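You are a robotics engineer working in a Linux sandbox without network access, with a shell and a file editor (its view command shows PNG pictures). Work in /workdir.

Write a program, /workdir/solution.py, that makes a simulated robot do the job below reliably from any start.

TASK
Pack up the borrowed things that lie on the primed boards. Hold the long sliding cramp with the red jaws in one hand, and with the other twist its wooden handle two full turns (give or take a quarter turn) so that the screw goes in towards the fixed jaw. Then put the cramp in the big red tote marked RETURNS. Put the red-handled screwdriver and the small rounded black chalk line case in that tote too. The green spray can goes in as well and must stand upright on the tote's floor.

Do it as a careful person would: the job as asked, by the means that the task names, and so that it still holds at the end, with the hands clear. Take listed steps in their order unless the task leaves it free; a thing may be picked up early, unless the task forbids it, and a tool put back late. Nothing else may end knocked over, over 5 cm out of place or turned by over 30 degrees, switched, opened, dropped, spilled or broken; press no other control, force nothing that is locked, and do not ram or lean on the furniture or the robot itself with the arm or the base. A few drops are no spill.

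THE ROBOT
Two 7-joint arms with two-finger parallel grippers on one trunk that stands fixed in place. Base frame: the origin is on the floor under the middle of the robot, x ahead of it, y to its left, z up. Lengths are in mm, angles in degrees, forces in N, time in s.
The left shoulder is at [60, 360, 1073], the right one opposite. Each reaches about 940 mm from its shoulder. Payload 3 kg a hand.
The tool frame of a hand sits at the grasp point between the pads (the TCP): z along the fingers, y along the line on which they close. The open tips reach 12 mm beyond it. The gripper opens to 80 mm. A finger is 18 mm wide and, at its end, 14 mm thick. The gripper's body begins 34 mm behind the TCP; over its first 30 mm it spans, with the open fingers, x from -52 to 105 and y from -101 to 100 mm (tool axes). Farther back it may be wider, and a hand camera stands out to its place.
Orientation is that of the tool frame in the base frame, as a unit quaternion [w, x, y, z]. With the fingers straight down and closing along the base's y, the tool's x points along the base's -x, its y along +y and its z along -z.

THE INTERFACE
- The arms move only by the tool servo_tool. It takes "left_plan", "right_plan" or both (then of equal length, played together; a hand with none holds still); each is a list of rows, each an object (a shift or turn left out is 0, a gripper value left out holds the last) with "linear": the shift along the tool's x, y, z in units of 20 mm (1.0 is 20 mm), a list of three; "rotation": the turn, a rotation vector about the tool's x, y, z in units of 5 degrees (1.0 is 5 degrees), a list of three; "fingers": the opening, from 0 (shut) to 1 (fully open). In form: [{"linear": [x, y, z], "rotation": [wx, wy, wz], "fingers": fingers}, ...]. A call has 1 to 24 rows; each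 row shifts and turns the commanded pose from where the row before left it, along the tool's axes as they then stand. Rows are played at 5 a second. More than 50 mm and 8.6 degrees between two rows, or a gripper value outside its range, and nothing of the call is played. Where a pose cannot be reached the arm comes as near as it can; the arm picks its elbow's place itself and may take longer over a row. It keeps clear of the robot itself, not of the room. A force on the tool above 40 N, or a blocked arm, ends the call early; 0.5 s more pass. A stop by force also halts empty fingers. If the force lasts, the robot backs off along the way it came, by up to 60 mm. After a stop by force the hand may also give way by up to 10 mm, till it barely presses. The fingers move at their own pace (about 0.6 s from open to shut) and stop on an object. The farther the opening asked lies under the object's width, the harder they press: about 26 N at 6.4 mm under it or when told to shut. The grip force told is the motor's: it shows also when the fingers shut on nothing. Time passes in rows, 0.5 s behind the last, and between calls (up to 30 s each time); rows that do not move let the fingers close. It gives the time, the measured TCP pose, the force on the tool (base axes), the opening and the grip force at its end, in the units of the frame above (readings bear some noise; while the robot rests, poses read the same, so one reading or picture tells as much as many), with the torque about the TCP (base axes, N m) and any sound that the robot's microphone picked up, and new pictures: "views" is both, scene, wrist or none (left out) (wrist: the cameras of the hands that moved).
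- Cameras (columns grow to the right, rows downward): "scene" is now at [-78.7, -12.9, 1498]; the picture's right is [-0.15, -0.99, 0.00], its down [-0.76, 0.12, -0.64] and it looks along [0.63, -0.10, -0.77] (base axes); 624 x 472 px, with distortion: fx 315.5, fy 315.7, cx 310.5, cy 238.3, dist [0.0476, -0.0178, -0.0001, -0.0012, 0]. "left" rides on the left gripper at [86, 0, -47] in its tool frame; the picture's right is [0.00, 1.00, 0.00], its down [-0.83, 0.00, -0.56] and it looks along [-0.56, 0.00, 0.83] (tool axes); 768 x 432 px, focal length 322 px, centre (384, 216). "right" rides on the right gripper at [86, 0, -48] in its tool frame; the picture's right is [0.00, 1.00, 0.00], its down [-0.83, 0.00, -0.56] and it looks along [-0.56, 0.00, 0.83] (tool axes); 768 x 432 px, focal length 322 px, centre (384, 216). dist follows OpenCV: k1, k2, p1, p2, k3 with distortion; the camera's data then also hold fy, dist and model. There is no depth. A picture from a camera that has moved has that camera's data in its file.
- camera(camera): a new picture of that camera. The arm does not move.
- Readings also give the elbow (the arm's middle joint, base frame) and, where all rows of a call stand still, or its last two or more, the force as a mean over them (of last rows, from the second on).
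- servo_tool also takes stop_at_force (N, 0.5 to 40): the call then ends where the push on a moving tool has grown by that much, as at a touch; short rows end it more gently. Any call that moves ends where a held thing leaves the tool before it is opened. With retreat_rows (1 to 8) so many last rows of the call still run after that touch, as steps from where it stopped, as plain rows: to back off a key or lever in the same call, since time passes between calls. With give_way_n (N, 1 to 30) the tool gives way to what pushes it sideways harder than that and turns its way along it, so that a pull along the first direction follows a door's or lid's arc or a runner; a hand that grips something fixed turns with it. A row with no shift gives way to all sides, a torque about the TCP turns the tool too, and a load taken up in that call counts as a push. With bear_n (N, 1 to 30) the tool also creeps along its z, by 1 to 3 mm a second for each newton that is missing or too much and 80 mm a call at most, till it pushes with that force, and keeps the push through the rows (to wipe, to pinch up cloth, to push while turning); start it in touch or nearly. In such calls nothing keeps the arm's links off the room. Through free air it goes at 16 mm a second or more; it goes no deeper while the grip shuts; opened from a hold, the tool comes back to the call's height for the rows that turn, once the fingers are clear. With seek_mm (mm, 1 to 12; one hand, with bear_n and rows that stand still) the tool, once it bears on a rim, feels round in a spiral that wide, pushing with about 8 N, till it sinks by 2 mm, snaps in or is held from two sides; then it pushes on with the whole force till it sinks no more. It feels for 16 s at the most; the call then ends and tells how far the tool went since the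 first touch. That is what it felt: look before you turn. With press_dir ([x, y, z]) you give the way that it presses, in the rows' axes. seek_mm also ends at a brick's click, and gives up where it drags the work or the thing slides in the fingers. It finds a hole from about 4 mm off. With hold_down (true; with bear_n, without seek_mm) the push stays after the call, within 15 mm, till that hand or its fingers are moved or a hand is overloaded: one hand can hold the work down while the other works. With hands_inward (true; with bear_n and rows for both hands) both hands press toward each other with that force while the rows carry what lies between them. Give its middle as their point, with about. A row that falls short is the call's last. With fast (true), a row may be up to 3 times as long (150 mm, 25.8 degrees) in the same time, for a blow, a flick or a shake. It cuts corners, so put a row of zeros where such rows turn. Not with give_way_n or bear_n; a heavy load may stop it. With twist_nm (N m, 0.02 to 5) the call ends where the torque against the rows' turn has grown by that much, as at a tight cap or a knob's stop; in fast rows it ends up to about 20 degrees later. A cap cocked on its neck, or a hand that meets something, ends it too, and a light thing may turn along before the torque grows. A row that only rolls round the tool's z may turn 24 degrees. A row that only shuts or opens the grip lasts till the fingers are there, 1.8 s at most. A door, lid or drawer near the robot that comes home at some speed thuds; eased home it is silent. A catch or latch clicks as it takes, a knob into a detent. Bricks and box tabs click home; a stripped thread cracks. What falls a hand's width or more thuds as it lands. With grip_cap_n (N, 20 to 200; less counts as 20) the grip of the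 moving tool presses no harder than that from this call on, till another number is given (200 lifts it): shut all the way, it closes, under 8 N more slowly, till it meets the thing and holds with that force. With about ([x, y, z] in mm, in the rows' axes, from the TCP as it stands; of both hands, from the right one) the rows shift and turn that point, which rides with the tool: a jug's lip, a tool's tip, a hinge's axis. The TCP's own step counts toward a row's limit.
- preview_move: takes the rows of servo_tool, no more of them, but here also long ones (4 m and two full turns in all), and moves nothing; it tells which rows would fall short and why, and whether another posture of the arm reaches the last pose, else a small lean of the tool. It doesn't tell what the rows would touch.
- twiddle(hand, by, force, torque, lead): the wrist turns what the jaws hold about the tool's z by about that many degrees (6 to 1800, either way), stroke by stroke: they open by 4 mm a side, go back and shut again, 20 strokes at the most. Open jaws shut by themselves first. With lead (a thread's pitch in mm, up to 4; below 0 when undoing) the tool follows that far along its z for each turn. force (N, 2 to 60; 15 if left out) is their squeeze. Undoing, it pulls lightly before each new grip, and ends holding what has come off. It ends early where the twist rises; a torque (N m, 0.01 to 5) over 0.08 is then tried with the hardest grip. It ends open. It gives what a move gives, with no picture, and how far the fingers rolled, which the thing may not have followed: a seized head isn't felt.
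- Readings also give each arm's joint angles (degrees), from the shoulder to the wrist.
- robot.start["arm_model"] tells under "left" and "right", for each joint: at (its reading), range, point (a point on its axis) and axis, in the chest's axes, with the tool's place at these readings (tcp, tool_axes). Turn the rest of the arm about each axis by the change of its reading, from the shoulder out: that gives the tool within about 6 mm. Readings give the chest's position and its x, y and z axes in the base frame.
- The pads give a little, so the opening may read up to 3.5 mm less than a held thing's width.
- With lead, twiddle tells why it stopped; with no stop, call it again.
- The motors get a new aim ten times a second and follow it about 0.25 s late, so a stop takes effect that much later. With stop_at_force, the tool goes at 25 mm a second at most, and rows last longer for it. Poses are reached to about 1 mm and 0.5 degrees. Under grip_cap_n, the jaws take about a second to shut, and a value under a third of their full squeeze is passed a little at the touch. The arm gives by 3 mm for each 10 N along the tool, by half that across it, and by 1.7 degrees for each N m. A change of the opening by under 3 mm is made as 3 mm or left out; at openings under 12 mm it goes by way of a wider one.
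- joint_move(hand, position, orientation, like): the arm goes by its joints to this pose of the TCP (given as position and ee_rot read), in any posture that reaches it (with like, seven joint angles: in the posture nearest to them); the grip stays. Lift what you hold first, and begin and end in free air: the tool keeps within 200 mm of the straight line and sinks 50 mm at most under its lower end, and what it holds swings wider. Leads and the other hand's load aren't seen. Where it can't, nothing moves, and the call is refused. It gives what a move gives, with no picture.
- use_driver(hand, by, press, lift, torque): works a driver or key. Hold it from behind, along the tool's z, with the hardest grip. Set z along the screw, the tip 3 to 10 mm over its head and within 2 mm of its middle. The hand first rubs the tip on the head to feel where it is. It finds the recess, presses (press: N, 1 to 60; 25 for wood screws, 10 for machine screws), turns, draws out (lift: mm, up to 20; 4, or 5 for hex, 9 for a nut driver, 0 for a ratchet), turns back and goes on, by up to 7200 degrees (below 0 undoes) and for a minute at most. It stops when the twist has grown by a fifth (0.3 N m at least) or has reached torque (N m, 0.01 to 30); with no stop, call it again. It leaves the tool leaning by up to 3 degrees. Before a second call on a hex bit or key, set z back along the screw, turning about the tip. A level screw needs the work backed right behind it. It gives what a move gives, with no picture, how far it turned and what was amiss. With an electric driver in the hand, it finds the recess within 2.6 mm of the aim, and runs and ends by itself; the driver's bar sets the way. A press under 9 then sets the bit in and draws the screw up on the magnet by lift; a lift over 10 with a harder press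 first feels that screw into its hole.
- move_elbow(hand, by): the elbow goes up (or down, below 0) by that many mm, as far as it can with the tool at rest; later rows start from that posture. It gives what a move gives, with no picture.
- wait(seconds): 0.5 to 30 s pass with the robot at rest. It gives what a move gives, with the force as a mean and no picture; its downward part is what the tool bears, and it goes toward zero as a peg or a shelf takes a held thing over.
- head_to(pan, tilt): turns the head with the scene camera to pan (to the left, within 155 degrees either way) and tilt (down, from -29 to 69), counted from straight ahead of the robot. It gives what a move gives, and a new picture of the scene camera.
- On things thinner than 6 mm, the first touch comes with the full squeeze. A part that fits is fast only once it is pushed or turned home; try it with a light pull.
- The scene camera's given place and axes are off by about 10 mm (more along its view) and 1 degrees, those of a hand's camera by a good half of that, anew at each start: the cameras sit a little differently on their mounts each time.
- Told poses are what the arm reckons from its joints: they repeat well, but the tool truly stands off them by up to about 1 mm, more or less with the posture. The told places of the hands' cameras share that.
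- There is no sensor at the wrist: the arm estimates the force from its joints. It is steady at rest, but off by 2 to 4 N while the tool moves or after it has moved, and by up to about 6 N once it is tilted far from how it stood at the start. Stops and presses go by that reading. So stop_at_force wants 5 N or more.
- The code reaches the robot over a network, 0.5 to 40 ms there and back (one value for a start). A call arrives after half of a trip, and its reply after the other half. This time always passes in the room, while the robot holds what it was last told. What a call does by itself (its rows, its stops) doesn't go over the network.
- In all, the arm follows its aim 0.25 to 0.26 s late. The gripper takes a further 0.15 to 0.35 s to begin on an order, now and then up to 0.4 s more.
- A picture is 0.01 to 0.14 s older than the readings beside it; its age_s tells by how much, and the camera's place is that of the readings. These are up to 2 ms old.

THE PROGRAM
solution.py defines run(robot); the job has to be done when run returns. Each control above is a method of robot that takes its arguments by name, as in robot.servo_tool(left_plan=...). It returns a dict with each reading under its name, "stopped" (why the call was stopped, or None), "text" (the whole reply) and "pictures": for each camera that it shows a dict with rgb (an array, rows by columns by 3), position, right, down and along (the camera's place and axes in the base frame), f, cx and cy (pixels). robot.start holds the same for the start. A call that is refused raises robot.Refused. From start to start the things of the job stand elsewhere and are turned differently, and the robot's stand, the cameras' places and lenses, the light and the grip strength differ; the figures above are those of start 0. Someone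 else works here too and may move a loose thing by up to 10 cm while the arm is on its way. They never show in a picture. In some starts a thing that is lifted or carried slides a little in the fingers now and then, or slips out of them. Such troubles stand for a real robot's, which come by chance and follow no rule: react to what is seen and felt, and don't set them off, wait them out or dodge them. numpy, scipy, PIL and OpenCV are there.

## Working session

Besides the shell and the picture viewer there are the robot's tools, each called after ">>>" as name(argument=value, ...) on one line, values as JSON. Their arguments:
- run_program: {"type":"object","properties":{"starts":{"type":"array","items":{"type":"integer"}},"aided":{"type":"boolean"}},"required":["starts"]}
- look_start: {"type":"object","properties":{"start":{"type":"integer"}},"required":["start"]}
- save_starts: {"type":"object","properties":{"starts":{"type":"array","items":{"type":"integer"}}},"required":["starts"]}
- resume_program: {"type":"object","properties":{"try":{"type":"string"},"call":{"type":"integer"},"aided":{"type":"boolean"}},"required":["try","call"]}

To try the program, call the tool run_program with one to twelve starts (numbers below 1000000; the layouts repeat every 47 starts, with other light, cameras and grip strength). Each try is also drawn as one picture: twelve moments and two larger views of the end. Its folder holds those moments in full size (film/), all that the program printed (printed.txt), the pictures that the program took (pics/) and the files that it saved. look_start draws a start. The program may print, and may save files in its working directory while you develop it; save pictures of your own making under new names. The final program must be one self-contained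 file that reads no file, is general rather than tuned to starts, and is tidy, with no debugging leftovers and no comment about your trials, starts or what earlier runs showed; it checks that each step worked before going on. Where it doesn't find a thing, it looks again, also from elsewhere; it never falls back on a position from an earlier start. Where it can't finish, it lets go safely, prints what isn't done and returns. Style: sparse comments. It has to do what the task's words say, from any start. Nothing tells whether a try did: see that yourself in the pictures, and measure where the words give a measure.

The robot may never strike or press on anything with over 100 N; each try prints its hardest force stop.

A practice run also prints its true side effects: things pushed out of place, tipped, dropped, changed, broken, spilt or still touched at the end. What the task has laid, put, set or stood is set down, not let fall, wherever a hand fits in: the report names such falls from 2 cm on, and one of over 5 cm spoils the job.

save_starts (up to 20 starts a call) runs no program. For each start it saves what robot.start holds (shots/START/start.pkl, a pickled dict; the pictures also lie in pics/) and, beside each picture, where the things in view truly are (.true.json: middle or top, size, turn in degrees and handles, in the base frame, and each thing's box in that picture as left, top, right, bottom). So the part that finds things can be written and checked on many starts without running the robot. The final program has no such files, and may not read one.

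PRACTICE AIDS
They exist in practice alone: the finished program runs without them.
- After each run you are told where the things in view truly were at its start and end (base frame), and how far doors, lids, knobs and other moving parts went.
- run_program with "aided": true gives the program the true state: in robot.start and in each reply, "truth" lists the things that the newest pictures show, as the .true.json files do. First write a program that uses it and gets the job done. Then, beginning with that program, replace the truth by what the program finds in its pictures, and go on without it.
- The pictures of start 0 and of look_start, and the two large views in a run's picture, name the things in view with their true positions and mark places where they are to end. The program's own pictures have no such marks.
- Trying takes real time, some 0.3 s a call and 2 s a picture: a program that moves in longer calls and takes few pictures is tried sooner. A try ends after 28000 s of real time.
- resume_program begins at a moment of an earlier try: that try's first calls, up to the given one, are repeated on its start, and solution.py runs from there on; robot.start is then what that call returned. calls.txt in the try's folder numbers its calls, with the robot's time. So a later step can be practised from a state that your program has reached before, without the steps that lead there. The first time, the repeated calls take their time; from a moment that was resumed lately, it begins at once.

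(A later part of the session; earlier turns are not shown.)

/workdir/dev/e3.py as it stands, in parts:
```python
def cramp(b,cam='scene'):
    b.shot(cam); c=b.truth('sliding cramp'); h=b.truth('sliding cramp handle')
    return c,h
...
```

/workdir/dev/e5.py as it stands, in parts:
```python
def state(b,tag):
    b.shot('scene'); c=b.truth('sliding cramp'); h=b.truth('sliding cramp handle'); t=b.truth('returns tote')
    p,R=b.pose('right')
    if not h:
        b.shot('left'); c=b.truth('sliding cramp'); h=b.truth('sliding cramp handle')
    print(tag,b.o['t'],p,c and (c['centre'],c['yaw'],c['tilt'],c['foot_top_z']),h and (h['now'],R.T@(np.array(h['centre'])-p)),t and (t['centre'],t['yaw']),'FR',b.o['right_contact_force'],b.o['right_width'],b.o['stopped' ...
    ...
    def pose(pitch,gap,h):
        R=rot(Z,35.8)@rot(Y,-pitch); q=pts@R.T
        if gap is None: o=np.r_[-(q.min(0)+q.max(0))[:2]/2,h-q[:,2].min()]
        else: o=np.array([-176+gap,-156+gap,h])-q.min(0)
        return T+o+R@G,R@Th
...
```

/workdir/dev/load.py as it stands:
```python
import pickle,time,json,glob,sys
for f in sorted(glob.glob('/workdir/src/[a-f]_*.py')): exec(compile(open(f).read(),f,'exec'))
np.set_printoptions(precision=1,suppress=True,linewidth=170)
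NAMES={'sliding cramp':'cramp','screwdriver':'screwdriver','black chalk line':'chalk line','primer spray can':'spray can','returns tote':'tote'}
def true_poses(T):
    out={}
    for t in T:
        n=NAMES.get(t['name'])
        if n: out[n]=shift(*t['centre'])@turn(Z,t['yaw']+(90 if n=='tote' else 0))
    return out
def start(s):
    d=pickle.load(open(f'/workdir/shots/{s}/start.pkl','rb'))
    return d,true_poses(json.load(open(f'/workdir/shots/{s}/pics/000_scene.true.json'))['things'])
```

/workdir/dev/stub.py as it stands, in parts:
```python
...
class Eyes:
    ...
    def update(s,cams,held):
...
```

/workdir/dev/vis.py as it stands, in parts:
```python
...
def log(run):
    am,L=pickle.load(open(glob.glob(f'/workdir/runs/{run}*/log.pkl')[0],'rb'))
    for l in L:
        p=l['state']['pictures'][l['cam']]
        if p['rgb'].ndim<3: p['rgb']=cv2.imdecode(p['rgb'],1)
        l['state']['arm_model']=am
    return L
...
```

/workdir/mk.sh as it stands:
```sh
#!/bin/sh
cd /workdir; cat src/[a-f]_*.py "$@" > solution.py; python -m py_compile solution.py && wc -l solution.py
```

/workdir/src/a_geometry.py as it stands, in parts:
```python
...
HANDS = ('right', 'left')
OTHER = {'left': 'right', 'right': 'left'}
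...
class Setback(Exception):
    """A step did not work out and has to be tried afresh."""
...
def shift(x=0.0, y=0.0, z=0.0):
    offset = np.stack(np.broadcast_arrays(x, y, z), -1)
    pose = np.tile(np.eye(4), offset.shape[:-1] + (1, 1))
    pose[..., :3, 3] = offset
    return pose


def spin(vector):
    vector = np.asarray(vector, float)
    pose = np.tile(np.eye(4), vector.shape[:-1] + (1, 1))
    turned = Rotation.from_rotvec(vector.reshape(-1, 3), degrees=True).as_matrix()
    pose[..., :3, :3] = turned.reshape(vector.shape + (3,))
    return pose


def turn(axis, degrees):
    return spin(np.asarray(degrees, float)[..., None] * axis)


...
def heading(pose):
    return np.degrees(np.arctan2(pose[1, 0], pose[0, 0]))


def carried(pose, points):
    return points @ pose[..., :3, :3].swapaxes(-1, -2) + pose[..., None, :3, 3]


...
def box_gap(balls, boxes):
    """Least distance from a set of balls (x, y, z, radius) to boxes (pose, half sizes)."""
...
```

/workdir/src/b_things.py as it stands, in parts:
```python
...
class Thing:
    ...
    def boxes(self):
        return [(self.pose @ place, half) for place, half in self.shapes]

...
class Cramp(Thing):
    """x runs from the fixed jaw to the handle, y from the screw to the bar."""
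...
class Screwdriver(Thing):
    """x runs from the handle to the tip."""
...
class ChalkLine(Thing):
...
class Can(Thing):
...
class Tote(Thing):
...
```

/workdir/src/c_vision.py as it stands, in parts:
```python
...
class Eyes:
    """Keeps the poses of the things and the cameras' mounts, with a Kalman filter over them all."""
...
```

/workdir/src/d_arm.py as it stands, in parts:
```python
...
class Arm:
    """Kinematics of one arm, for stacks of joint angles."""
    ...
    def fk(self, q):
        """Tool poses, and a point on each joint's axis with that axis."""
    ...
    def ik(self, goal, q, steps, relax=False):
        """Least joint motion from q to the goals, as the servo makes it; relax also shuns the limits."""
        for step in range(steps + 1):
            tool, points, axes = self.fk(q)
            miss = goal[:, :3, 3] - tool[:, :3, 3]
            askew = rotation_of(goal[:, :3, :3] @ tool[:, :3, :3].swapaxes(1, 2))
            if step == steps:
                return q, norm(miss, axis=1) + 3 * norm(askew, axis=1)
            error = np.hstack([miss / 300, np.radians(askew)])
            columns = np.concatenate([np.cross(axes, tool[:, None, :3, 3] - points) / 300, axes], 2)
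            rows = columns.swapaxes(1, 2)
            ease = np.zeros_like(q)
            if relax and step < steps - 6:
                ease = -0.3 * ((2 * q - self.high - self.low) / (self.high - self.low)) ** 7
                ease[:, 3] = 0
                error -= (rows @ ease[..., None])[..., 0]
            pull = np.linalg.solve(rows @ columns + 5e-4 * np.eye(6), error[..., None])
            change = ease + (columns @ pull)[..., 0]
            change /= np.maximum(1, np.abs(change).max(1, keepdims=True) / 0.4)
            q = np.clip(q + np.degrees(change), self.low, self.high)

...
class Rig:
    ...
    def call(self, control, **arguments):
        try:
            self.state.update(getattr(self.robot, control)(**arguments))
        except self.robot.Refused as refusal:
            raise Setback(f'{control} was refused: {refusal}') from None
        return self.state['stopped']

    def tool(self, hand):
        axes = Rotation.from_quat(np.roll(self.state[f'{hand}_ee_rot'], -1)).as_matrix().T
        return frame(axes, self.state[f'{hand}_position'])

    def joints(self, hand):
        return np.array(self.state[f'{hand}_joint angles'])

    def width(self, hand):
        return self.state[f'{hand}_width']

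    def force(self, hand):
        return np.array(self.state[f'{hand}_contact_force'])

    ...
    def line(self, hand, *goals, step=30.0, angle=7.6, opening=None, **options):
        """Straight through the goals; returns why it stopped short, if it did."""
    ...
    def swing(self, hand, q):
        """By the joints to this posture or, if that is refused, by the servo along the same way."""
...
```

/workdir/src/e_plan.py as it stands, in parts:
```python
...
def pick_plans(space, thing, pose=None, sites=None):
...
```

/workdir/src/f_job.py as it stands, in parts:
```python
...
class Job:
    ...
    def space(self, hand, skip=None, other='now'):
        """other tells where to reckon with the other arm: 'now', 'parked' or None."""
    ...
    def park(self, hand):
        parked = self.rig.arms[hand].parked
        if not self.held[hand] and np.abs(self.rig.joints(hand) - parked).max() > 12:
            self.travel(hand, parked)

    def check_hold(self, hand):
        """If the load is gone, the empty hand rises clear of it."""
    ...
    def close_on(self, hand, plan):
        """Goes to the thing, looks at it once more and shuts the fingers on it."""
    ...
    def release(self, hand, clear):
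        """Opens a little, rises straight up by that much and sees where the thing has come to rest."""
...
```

```bash
cd /workdir; export OMP_NUM_THREADS=1 OPENBLAS_NUM_THREADS=1
cat > dev/x4.py <<'E'

import time
NAMES={'sliding cramp':'cramp','screwdriver':'screwdriver','black chalk line':'chalk line','primer spray can':'spray can','returns tote':'tote'}
def fmt(e,d=0): return '['+' '.join(f'{v:.{d}f}' for v in e)+']'
def truths(st):
    T=st['truth']; T=T['things'] if isinstance(T,dict) else T
    return {NAMES[t['name']]:t for t in T if t['name'] in NAMES}
def run(robot):
    j=Job(robot); rig=j.rig; N={t.name:t for t in j.eyes.things}; out=open('full.txt','w')
    def sync(cam):
        rig.call('camera',camera=cam)
        for n,t in truths(rig.state).items():
            N[n].pose=shift(*t['centre'])@turn(Z,t['yaw']+(90 if n=='tote' else 0))
            if n=='cramp' and t['tilt']: N[n].pose=N[n].pose@turn(Y,-t['tilt'])
    for c in ('scene','left','right'): sync(c)
    j.places=[1]; j.eyes.follow=lambda *a:True
    def observe(h):
        b={t:t.pose for t in N.values()}; sync('scene'); sync(h)
        for t in b:
            if b[t] is not None and norm(b[t][:3,3]-t.pose[:3,3])>12: print(rig.state['t'],'MOVED',t.name,fmt(b[t][:3,3]),fmt(t.pose[:3,3])); raise Setback('moved')
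    j.observe=observe
    j.can.sites=lambda:[((0,0,90-d),turn(Z,by)[:3,1],56,tl,0) for by in range(0,180,15) for d,tl in((29,(0,)),(22,(20,)),(19,(35,)),(17,(50,65,80)))]
    j.cramp.sites=lambda:[(Cramp.HOLD,Y,18,(0,),0)]
    for rep in range(2):
      for thing in (j.chalk,j.cramp,j.can):
        try:
            o=''; c=[(h,p) for h in HANDS for p in pick_plans(j.space(h,thing,'parked'),thing)[:1]]
            if not c: continue
            h,p=max(c,key=lambda o:o[1].merit); j.park(OTHER[h]); j.close_on(h,p); tool=rig.tool(h); last=[inv(j.held[h].pose)[:3,3]]; t0=rig.state['t']; q0=rig.joints(h)
            o=f"{t0:.0f} {h[0]} {thing.name[:5]} g{fmt(-10*tool[2,:3])} F{rig.state[h+'_grip_force']:.0f}"
            def st(tag):
                global_o=''; why=rig.state['stopped']; f=rig.force(h); rig.call('camera',camera=h); t=truths(rig.state).get(thing.name)
                if t:
                    cc=carried(inv(rig.tool(h)),np.array([t['centre']]))[0]; print(rig.state['t'],thing.name,tag,fmt(cc,1),t['tilt'],rig.width(h),fmt(f,1),round(rig.tool(h)[2,3]-tool[2,3]),why,file=out)
                    if norm(cc-last[0])>2.5: global_o=f" {tag}@{rig.state['t']-t0:.0f}s{fmt(cc-last[0])}t{t['tilt']}"; last[0]=cc
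                if why and 'asked' not in why: global_o+=f' STOP {tag} z{rig.tool(h)[2,3]-tool[2,3]:.0f} '+why[-75:-45]
                return global_o
            o+=st('shut')
            for z,step in((15,5),(35,8),(120,20)):
                rig.line(h,shift(z=z)@tool,step=step); o+=st(f'up{z}'); j.check_hold(h)
            arm=rig.arms[h]; q1=rig.joints(h); hi=arm.ik((shift(-120,0,290)@tool)[None],q1[None],20)[0][0]; side=hi+[-25*arm.side*(1 if h=='right' else -1)*0,0,0,0,0,0,0]; side[0]+=25
            for k,q in enumerate((hi,side,hi,side,hi,q1)):
                rig.swing(h,q); o+=st(f'sw{k}'); j.check_hold(h)
            f0=rig.force(h)
            a=rig.line(h,shift(z=16)@tool,step=5,stop_at_force=9); o+=st('low1'); b=a or rig.line(h,shift(z=-6)@tool,step=1.5,stop_at_force=6); o+=st('low2')
            o+=f" touch{'1' if a else '2' if b else '-'} z{rig.tool(h)[2,3]-tool[2,3]:.0f} df{fmt(rig.force(h)-f0)}"
            j.check_hold(h); j.tote.holds=lambda t:False; j.eyes.view=lambda c:sync(c); j.release(h,110); print(o)
        except Setback as s:
            print(o,s); sync('scene'); t=truths(rig.state).get(thing.name); print('   now',t and (t['centre'],t['tilt']))
            if t and t['tilt']>30: break
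            if any(j.held.values()): return
E
./mk.sh dev/x4.py
```

```text
1422 solution.py
```

>>> run_program(starts=[47,48,63,49,50,54,55,56,61,65,68,71], aided=true)

```text
start 47: the program crashed; ended at 0 s after 3 calls; force stops 0; side effects: none; picture: runs/018_start47/film.png
truly, at the start (base frame, mm): sliding cramp middle [401.0, 233.0, 823.0], turned 172.0 degrees; sliding cramp handle middle [275.0, 278.0, 823.0], turned to 0.0 degrees (shut 0.0, open 2880.0); returns tote middle [680.0, -210.0, 912.0], turned -90.0 degrees; screwdriver middle [665.0, 154.0, 825.0], turned 102.0 degrees; black chalk line middle [839.0, 47.0, 834.0], turned 171.0 degrees; primer spray can middle [786.0, 210.0, 902.0], turned -129.0 degrees; tote top [680.0, -210.0, 816.0], turned -90.0 degrees
truly, at the end (base frame, mm): sliding cramp middle [401.0, 233.0, 823.0], turned 172.0 degrees; sliding cramp handle middle [275.0, 278.0, 823.0], turned to 0.0 degrees (shut 0.0, open 2880.0); returns tote middle [680.0, -210.0, 912.0], turned -90.0 degrees; screwdriver middle [665.0, 154.0, 825.0], turned 102.0 degrees; black chalk line middle [839.0, 47.0, 834.0], turned 171.0 degrees; primer spray can middle [786.0, 210.0, 902.0], turned -129.0 degrees; tote top [680.0, -210.0, 816.0], turned -90.0 degrees
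truly, parts that move: sliding cramp handle turns from 0 (shut) to 2880 (open) degrees: 0 at the start, 0 to 0 on the way, 0 at the end
Traceback (most recent call last):
  File "solution.py", line 1396, in run
    for thing in (j.chalk,j.cramp,j.can):
                  ^^^^^^^
AttributeError: 'Job' object has no attribute 'chalk'

start 48: the program crashed; ended at 0 s after 3 calls; force stops 0; side effects: none; picture: runs/018_start48/film.png
truly, at the start (base frame, mm): sliding cramp middle [400.0, 121.0, 821.0], turned -90.0 degrees; sliding cramp handle middle [372.0, -10.0, 826.0], turned to 0.0 degrees (shut 0.0, open 2880.0); returns tote middle [680.0, -260.0, 912.0], turned -90.0 degrees; screwdriver middle [645.0, 48.0, 824.0], turned -175.0 degrees; black chalk line middle [806.0, 158.0, 834.0], turned 17.0 degrees; primer spray can middle [886.0, 6.0, 902.0], turned -161.0 degrees; tote top [680.0, -260.0, 816.0], turned -90.0 degrees
truly, at the end (base frame, mm): sliding cramp middle [400.0, 121.0, 821.0], turned -90.0 degrees; sliding cramp handle middle [372.0, -10.0, 826.0], turned to 0.0 degrees (shut 0.0, open 2880.0); returns tote middle [680.0, -260.0, 912.0], turned -90.0 degrees; screwdriver middle [645.0, 48.0, 824.0], turned -175.0 degrees; black chalk line middle [806.0, 158.0, 834.0], turned 17.0 degrees; primer spray can middle [886.0, 6.0, 902.0], turned -161.0 degrees; tote top [680.0, -260.0, 816.0], turned -90.0 degrees
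truly, parts that move: sliding cramp handle turns from 0 (shut) to 2880 (open) degrees: 0 at the start, 0 to 0 on the way, 0 at the end
Traceback (most recent call last):
  File "solution.py", line 1396, in run
    for thing in (j.chalk,j.cramp,j.can):
                  ^^^^^^^
AttributeError: 'Job' object has no attribute 'chalk'

start 63: the program crashed; ended at 0 s after 3 calls; force stops 0; side effects: none; picture: runs/018_start63/film.png
truly, at the start (base frame, mm): sliding cramp middle [379.0, 196.0, 823.0], turned 40.0 degrees; sliding cramp handle middle [496.0, 259.0, 823.0], turned to 0.0 degrees (shut 0.0, open 2880.0); returns tote middle [680.0, -210.0, 912.0], turned -90.0 degrees; screwdriver middle [717.0, 285.0, 825.0], turned 161.0 degrees; black chalk line middle [712.0, 163.0, 834.0], turned -119.0 degrees; primer spray can middle [847.0, 154.0, 902.0], turned 156.0 degrees; tote top [680.0, -210.0, 816.0], turned -90.0 degrees
truly, at the end (base frame, mm): sliding cramp middle [379.0, 196.0, 823.0], turned 40.0 degrees; sliding cramp handle middle [496.0, 259.0, 823.0], turned to 0.0 degrees (shut 0.0, open 2880.0); returns tote middle [680.0, -210.0, 912.0], turned -90.0 degrees; screwdriver middle [717.0, 285.0, 825.0], turned 161.0 degrees; black chalk line middle [712.0, 163.0, 834.0], turned -119.0 degrees; primer spray can middle [847.0, 154.0, 902.0], turned 156.0 degrees; tote top [680.0, -210.0, 816.0], turned -90.0 degrees
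truly, parts that move: sliding cramp handle turns from 0 (shut) to 2880 (open) degrees: 0 at the start, 0 to 0 on the way, 0 at the end
Traceback (most recent call last):
  File "solution.py", line 1396, in run
    for thing in (j.chalk,j.cramp,j.can):
                  ^^^^^^^
AttributeError: 'Job' object has no attribute 'chalk'

start 49: the program crashed; ended at 0 s after 3 calls; force stops 0; side effects: none; picture: runs/018_start49/film.png
truly, at the start (base frame, mm): sliding cramp middle [417.0, 103.0, 823.0], turned -175.0 degrees; sliding cramp handle middle [284.0, 120.0, 823.0], turned to 0.0 degrees (shut 0.0, open 2880.0); returns tote middle [680.0, -210.0, 912.0], turned -90.0 degrees; screwdriver middle [649.0, 271.0, 825.0], turned -168.0 degrees; black chalk line middle [814.0, 83.0, 834.0], turned 33.0 degrees; primer spray can middle [814.0, 298.0, 902.0], turned -175.0 degrees; tote top [680.0, -210.0, 816.0], turned -90.0 degrees
truly, at the end (base frame, mm): sliding cramp middle [417.0, 103.0, 823.0], turned -175.0 degrees; sliding cramp handle middle [284.0, 120.0, 823.0], turned to 0.0 degrees (shut 0.0, open 2880.0); returns tote middle [680.0, -210.0, 912.0], turned -90.0 degrees; screwdriver middle [649.0, 271.0, 825.0], turned -168.0 degrees; black chalk line middle [814.0, 83.0, 834.0], turned 33.0 degrees; primer spray can middle [814.0, 298.0, 902.0], turned -175.0 degrees; tote top [680.0, -210.0, 816.0], turned -90.0 degrees
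truly, parts that move: sliding cramp handle turns from 0 (shut) to 2880 (open) degrees: 0 at the start, 0 to 0 on the way, 0 at the end
Traceback (most recent call last):
  File "solution.py", line 1396, in run
    for thing in (j.chalk,j.cramp,j.can):
                  ^^^^^^^
AttributeError: 'Job' object has no attribute 'chalk'

start 50: the program crashed; ended at 0 s after 3 calls; force stops 0; side effects: none; picture: runs/018_start50/film.png
truly, at the start (base frame, mm): sliding cramp middle [391.0, 73.0, 823.0], turned -172.0 degrees; sliding cramp handle middle [257.0, 82.0, 823.0], turned to 0.0 degrees (shut 0.0, open 2880.0); returns tote middle [680.0, -210.0, 912.0], turned -90.0 degrees; screwdriver middle [755.0, 202.0, 825.0], turned 5.0 degrees; black chalk line middle [559.0, 216.0, 834.0], turned -172.0 degrees; primer spray can middle [714.0, 293.0, 902.0], turned -90.0 degrees; tote top [680.0, -210.0, 816.0], turned -90.0 degrees
truly, at the end (base frame, mm): sliding cramp middle [391.0, 73.0, 823.0], turned -172.0 degrees; sliding cramp handle middle [257.0, 82.0, 823.0], turned to 0.0 degrees (shut 0.0, open 2880.0); returns tote middle [680.0, -210.0, 912.0], turned -90.0 degrees; screwdriver middle [755.0, 202.0, 825.0], turned 5.0 degrees; black chalk line middle [559.0, 216.0, 834.0], turned -172.0 degrees; primer spray can middle [714.0, 293.0, 902.0], turned -90.0 degrees; tote top [680.0, -210.0, 816.0], turned -90.0 degrees
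truly, parts that move: sliding cramp handle turns from 0 (shut) to 2880 (open) degrees: 0 at the start, 0 to 0 on the way, 0 at the end
Traceback (most recent call last):
  File "solution.py", line 1396, in run
    for thing in (j.chalk,j.cramp,j.can):
                  ^^^^^^^
AttributeError: 'Job' object has no attribute 'chalk'

start 54: the program crashed; ended at 0 s after 3 calls; force stops 0; side effects: none; picture: runs/018_start54/film.png
truly, at the start (base frame, mm): sliding cramp middle [400.0, 171.0, 821.0], turned -90.0 degrees; sliding cramp handle middle [372.0, 40.0, 826.0], turned to 0.0 degrees (shut 0.0, open 2880.0); returns tote middle [680.0, -210.0, 912.0], turned -90.0 degrees; screwdriver middle [539.0, 147.0, 824.0], turned 78.0 degrees; black chalk line middle [814.0, 251.0, 834.0], turned 98.0 degrees; primer spray can middle [925.0, 89.0, 902.0], turned -67.0 degrees; tote top [680.0, -210.0, 816.0], turned -90.0 degrees
truly, at the end (base frame, mm): sliding cramp middle [400.0, 171.0, 821.0], turned -90.0 degrees; sliding cramp handle middle [372.0, 40.0, 826.0], turned to 0.0 degrees (shut 0.0, open 2880.0); returns tote middle [680.0, -210.0, 912.0], turned -90.0 degrees; screwdriver middle [539.0, 147.0, 824.0], turned 78.0 degrees; black chalk line middle [814.0, 251.0, 834.0], turned 98.0 degrees; primer spray can middle [925.0, 89.0, 902.0], turned -67.0 degrees; tote top [680.0, -210.0, 816.0], turned -90.0 degrees
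truly, parts that move: sliding cramp handle turns from 0 (shut) to 2880 (open) degrees: 0 at the start, 0 to 0 on the way, 0 at the end
Traceback (most recent call last):
  File "solution.py", line 1396, in run
    for thing in (j.chalk,j.cramp,j.can):
                  ^^^^^^^
AttributeError: 'Job' object has no attribute 'chalk'

start 55: the program crashed; ended at 0 s after 3 calls; force stops 0; side effects: none; picture: runs/018_start55/film.png
truly, at the start (base frame, mm): sliding cramp middle [400.0, 171.0, 821.0], turned -90.0 degrees; sliding cramp handle middle [372.0, 40.0, 826.0], turned to 0.0 degrees (shut 0.0, open 2880.0); returns tote middle [680.0, -210.0, 912.0], turned -90.0 degrees; screwdriver middle [721.0, 220.0, 824.0], turned -96.0 degrees; black chalk line middle [640.0, 244.0, 834.0], turned 52.0 degrees; primer spray can middle [752.0, 42.0, 902.0], turned 155.0 degrees; tote top [680.0, -210.0, 816.0], turned -90.0 degrees
truly, at the end (base frame, mm): sliding cramp middle [400.0, 171.0, 821.0], turned -90.0 degrees; sliding cramp handle middle [372.0, 40.0, 826.0], turned to 0.0 degrees (shut 0.0, open 2880.0); returns tote middle [680.0, -210.0, 912.0], turned -90.0 degrees; screwdriver middle [721.0, 220.0, 824.0], turned -96.0 degrees; black chalk line middle [640.0, 244.0, 834.0], turned 52.0 degrees; primer spray can middle [752.0, 42.0, 902.0], turned 155.0 degrees; tote top [680.0, -210.0, 816.0], turned -90.0 degrees
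truly, parts that move: sliding cramp handle turns from 0 (shut) to 2880 (open) degrees: 0 at the start, 0 to 0 on the way, 0 at the end
Traceback (most recent call last):
  File "solution.py", line 1396, in run
    for thing in (j.chalk,j.cramp,j.can):
                  ^^^^^^^
AttributeError: 'Job' object has no attribute 'chalk'

start 56: the program crashed; ended at 0 s after 3 calls; force stops 0; side effects: none; picture: runs/018_start56/film.png
truly, at the start (base frame, mm): sliding cramp middle [400.0, 171.0, 821.0], turned -90.0 degrees; sliding cramp handle middle [372.0, 41.0, 826.0], turned to 0.0 degrees (shut 0.0, open 2880.0); returns tote middle [680.0, -210.0, 912.0], turned -90.0 degrees; screwdriver middle [659.0, 239.0, 824.0], turned 67.0 degrees; black chalk line middle [833.0, 66.0, 834.0], turned -154.0 degrees; primer spray can middle [758.0, 207.0, 902.0], turned 79.0 degrees; tote top [680.0, -210.0, 816.0], turned -90.0 degrees; sliding cramp jaw middle [400.0, 111.0, 823.0], slid to -0.0 (shut 0.0, open 205.0); sliding cramp pad middle [372.0, 124.0, 823.0], slid to 0.0 (shut 0.0, open 16.0)
truly, at the end (base frame, mm): sliding cramp middle [400.0, 171.0, 821.0], turned -90.0 degrees; sliding cramp handle middle [372.0, 41.0, 826.0], turned to 0.0 degrees (shut 0.0, open 2880.0); returns tote middle [680.0, -210.0, 912.0], turned -90.0 degrees; screwdriver middle [659.0, 239.0, 824.0], turned 67.0 degrees; black chalk line middle [833.0, 66.0, 834.0], turned -154.0 degrees; primer spray can middle [758.0, 207.0, 902.0], turned 79.0 degrees; tote top [680.0, -210.0, 816.0], turned -90.0 degrees; sliding cramp jaw middle [400.0, 111.0, 823.0], slid to -0.0 (shut 0.0, open 205.0); sliding cramp pad middle [372.0, 124.0, 823.0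], slid to 0.0 (shut 0.0, open 16.0)
truly, parts that move: sliding cramp handle turns from 0 (shut) to 2880 (open) degrees: 0 at the start, 0 to 0 on the way, 0 at the end; sliding cramp jaw slides from 0 (shut) to 205 (open) mm: -0 at the start, -0 to -0 on the way, -0 at the end; sliding cramp pad slides from 0 (shut) to 16 (open) mm: 0 at the start, 0 to 0 on the way, 0 at the end
Traceback (most recent call last):
  File "solution.py", line 1396, in run
    for thing in (j.chalk,j.cramp,j.can):
                  ^^^^^^^
AttributeError: 'Job' object has no attribute 'chalk'

start 61: the program crashed; ended at 0 s after 3 calls; force stops 0; side effects: none; picture: runs/018_start61/film.png
truly, at the start (base frame, mm): sliding cramp middle [400.0, 121.0, 821.0], turned -90.0 degrees; sliding cramp handle middle [372.0, -10.0, 826.0], turned to 0.0 degrees (shut 0.0, open 2880.0); returns tote middle [680.0, -260.0, 912.0], turned -90.0 degrees; screwdriver middle [612.0, 201.0, 824.0], turned -43.0 degrees; black chalk line middle [546.0, 49.0, 834.0], turned 82.0 degrees; primer spray can middle [849.0, 109.0, 902.0], turned 46.0 degrees; tote top [680.0, -260.0, 816.0], turned -90.0 degrees
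truly, at the end (base frame, mm): sliding cramp middle [400.0, 121.0, 821.0], turned -90.0 degrees; sliding cramp handle middle [372.0, -10.0, 826.0], turned to 0.0 degrees (shut 0.0, open 2880.0); returns tote middle [680.0, -260.0, 912.0], turned -90.0 degrees; screwdriver middle [612.0, 201.0, 824.0], turned -43.0 degrees; black chalk line middle [546.0, 49.0, 834.0], turned 82.0 degrees; primer spray can middle [849.0, 109.0, 902.0], turned 46.0 degrees; tote top [680.0, -260.0, 816.0], turned -90.0 degrees
truly, parts that move: sliding cramp handle turns from 0 (shut) to 2880 (open) degrees: 0 at the start, 0 to 0 on the way, 0 at the end
Traceback (most recent call last):
  File "solution.py", line 1396, in run
    for thing in (j.chalk,j.cramp,j.can):
                  ^^^^^^^
AttributeError: 'Job' object has no attribute 'chalk'

start 65: the program crashed; ended at 0 s after 3 calls; force stops 0; side effects: none; picture: runs/018_start65/film.png
truly, at the start (base frame, mm): sliding cramp middle [400.0, 121.0, 821.0], turned -90.0 degrees; sliding cramp handle middle [372.0, -9.0, 826.0], turned to 0.0 degrees (shut 0.0, open 2880.0); returns tote middle [680.0, -260.0, 912.0], turned -90.0 degrees; screwdriver middle [619.0, 179.0, 824.0], turned -86.0 degrees; black chalk line middle [677.0, -2.0, 834.0], turned 63.0 degrees; primer spray can middle [823.0, 141.0, 902.0], turned -88.0 degrees; tote top [680.0, -260.0, 816.0], turned -90.0 degrees
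truly, at the end (base frame, mm): sliding cramp middle [400.0, 121.0, 821.0], turned -90.0 degrees; sliding cramp handle middle [372.0, -9.0, 826.0], turned to 0.0 degrees (shut 0.0, open 2880.0); returns tote middle [680.0, -260.0, 912.0], turned -90.0 degrees; screwdriver middle [619.0, 179.0, 824.0], turned -86.0 degrees; black chalk line middle [677.0, -2.0, 834.0], turned 63.0 degrees; primer spray can middle [823.0, 141.0, 902.0], turned -88.0 degrees; tote top [680.0, -260.0, 816.0], turned -90.0 degrees
truly, parts that move: sliding cramp handle turns from 0 (shut) to 2880 (open) degrees: 0 at the start, 0 to 0 on the way, 0 at the end
Traceback (most recent call last):
  File "solution.py", line 1396, in run
    for thing in (j.chalk,j.cramp,j.can):
                  ^^^^^^^
AttributeError: 'Job' object has no attribute 'chalk'

start 68: the program crashed; ended at 0 s after 3 calls; force stops 0; side effects: none; picture: runs/018_start68/film.png
truly, at the start (base frame, mm): sliding cramp middle [400.0, 221.0, 821.0], turned -90.0 degrees; sliding cramp handle middle [372.0, 90.0, 826.0], turned to 0.0 degrees (shut 0.0, open 2880.0); returns tote middle [680.0, -160.0, 912.0], turned -90.0 degrees; screwdriver middle [550.0, 284.0, 824.0], turned 130.0 degrees; black chalk line middle [717.0, 225.0, 834.0], turned -108.0 degrees; primer spray can middle [843.0, 166.0, 902.0], turned -110.0 degrees; tote top [680.0, -160.0, 816.0], turned -90.0 degrees
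truly, at the end (base frame, mm): sliding cramp middle [400.0, 221.0, 821.0], turned -90.0 degrees; sliding cramp handle middle [372.0, 90.0, 826.0], turned to 0.0 degrees (shut 0.0, open 2880.0); returns tote middle [680.0, -160.0, 912.0], turned -90.0 degrees; screwdriver middle [550.0, 284.0, 824.0], turned 130.0 degrees; black chalk line middle [717.0, 225.0, 834.0], turned -108.0 degrees; primer spray can middle [843.0, 166.0, 902.0], turned -110.0 degrees; tote top [680.0, -160.0, 816.0], turned -90.0 degrees
truly, parts that move: sliding cramp handle turns from 0 (shut) to 2880 (open) degrees: 0 at the start, 0 to 0 on the way, 0 at the end
Traceback (most recent call last):
  File "solution.py", line 1396, in run
    for thing in (j.chalk,j.cramp,j.can):
                  ^^^^^^^
AttributeError: 'Job' object has no attribute 'chalk'

start 71: the program crashed; ended at 0 s after 3 calls; force stops 0; side effects: none; picture: runs/018_start71/film.png
truly, at the start (base frame, mm): sliding cramp middle [400.0, 171.0, 821.0], turned -90.0 degrees; sliding cramp handle middle [372.0, 41.0, 826.0], turned to 0.0 degrees (shut 0.0, open 2880.0); returns tote middle [680.0, -210.0, 912.0], turned -90.0 degrees; screwdriver middle [582.0, 55.0, 825.0], turned -163.0 degrees; black chalk line middle [872.0, 108.0, 834.0], turned -17.0 degrees; primer spray can middle [771.0, 160.0, 902.0], turned -143.0 degrees; tote top [680.0, -210.0, 816.0], turned -90.0 degrees; sliding cramp jaw middle [400.0, 111.0, 823.0], slid to -0.0 (shut 0.0, open 205.0); sliding cramp pad middle [372.0, 124.0, 823.0], slid to 0.0 (shut 0.0, open 16.0)
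truly, at the end (base frame, mm): sliding cramp middle [400.0, 171.0, 821.0], turned -90.0 degrees; sliding cramp handle middle [372.0, 41.0, 826.0], turned to 0.0 degrees (shut 0.0, open 2880.0); returns tote middle [680.0, -210.0, 912.0], turned -90.0 degrees; screwdriver middle [582.0, 55.0, 825.0], turned -163.0 degrees; black chalk line middle [872.0, 108.0, 834.0], turned -17.0 degrees; primer spray can middle [771.0, 160.0, 902.0], turned -143.0 degrees; tote top [680.0, -210.0, 816.0], turned -90.0 degrees; sliding cramp jaw middle [400.0, 111.0, 823.0], slid to -0.0 (shut 0.0, open 205.0); sliding cramp pad middle [372.0, 124.0, 823.0], slid to 0.0 (shut 0.0, open 16.0)
truly, parts that move: sliding cramp handle turns from 0 (shut) to 2880 (open) degrees: 0 at the start, 0 to 0 on the way, 0 at the end; sliding cramp jaw slides from 0 (shut) to 205 (open) mm: -0 at the start, -0 to -0 on the way, -0 at the end; sliding cramp pad slides from 0 (shut) to 16 (open) mm: 0 at the start, 0 to 0 on the way, 0 at the end
Traceback (most recent call last):
  File "solution.py", line 1396, in run
    for thing in (j.chalk,j.cramp,j.can):
                  ^^^^^^^
AttributeError: 'Job' object has no attribute 'chalk'
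```

```bash
cd /workdir; export OMP_NUM_THREADS=1 OPENBLAS_NUM_THREADS=1
cat > dev/mock.py <<'E'
"""Kinematic stand-in: mock.py START [extra files]; runs solution-like source with true poses."""
class Mock:
    class Refused(Exception): pass
    def __init__(s,n):
        s.start,s.T=start(n); s.st=dict(s.start); s.arms={h:Arm(s.start,h) for h in HANDS}; s.q={h:np.array(s.start[f'{h}_joint angles']) for h in HANDS}
        s.w={h:80.1 for h in HANDS}; s.att={h:None for h in HANDS}; s.t=0; s.worst=0; s.trace=[]
        s.things={t.name:t for t in (Tote(),Cramp(),Screwdriver(),ChalkLine(),Can())}
        s.start.update(s.reply())
    def tool(s,h): return s.arms[h].fk(s.q[h])[0][0]
    def reply(s):
        r=dict(t=s.t,stopped=None,text='',pictures=s.start['pictures'])
        for h in HANDS[::-1]:
            T=s.tool(h); r.update({f'{h}_position':T[:3,3].tolist(),f'{h}_ee_rot':np.roll(Rotation.from_matrix(T[:3,:3]).as_quat(),1).tolist(),f'{h}_width':s.w[h],f'{h}_joint angles':s.q[h].tolist(),f'{h}_contact_force':[0,0,0],f'{h}_ft_torque':[0,0,0],f'{h}_grip_force':0})
            if s.att[h]: s.T[s.att[h][0]]=T@s.att[h][1]
        back={v:k for k,v in NAMES.items()}
        r['truth']=[dict(name=back[n],centre=P[:3,3].tolist(),yaw=heading(P)-(90 if n=='tote' else 0),tilt=0) for n,P in s.T.items()]
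        return r
    def camera(s,camera): return s.reply()
    def wait(s,seconds): return s.reply()
    def head_to(s,**k): return s.reply()
    def preview_move(s,**k): return s.reply()
    def joint_move(s,hand,position,orientation,like): s.q[hand]=np.array(like); s.t+=2; return s.reply()
    def servo_tool(s,left_plan=None,right_plan=None,**k):
        for h,rows in (('left',left_plan),('right',right_plan)):
            if not rows: continue
            assert len(rows)<=24; T=s.tool(h); s.t+=.5+.2*len(rows)
            for r in rows:
                l,w=np.multiply(r.get('linear',[0,0,0]),20),np.multiply(r.get('rotation',[0,0,0]),5); assert norm(l)<=50 and norm(w)<=8.6
                T=T@shift(*l)@spin(w); q,m=s.arms[h].ik(T[None],s.q[h][None],6); s.q[h]=q[0]
                if m[0]>3: s.worst=max(s.worst,m[0])
                if 'fingers' in r:
                    assert 0<=r['fingers']<=1
                    s.w[h]=80*r['fingers']
                    if r['fingers']: s.att[h]=None
                    else:
                        for n,P in s.T.items():
                            t=s.things[n]; t.pose=P
                            if n!='tote' and box_gap(np.r_[T[:3,3],5][None],t.boxes())<0:
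                                s.w[h]={'cramp':18,'screwdriver':24,'chalk line':40 if abs(T[:3,1]@P[:3,1])>.7 else 69,'spray can':55}[n]
                                if not(h=='left' and s.att['right']): s.att[h]=(n,inv(T)@P)
        return s.reply()
def true_eyes(m):
    def locate(self,things,views):
        for t in things: t.pose=m.T[t.name].copy()
    Eyes.locate=locate; Eyes.follow=lambda *a:True; Eyes.has_moved=lambda *a:False
    Eyes.view=lambda self,name,fresh=True:name; Eyes.guesses=lambda self,t,v:[m.T[t.name]]
E
sed -i 's/for thing in (j.chalk,j.cramp,j.can)/for thing in (j.items[2],j.cramp,j.can)/' dev/x4.py
cat > dev/m1.py <<'E'
exec(open('/workdir/dev/load.py').read()); exec(open('/workdir/dev/mock.py').read()); exec(open(sys.argv[2]).read())
import os; os.chdir('/tmp'); run(Mock(int(sys.argv[1])))
E
python dev/m1.py 0 dev/x4.py && ./mk.sh dev/x4.py
```

```text
15 l chalk g[5 0 9] F0 touch- z-6 df[0 0 0]
59 r cramp g[-0 0 10] F0 touch- z-6 df[0 0 0]
100 l spray g[0 0 10] F0 touch- z-6 df[0 0 0]
139 l chalk g[3 -0 10] F0 touch- z-6 df[0 0 0]
182 r cramp g[-0 -0 10] F0 touch- z-6 df[0 0 0]
223 l spray g[-0 0 10] F0 touch- z-6 df[0 0 0]
1422 solution.py
```

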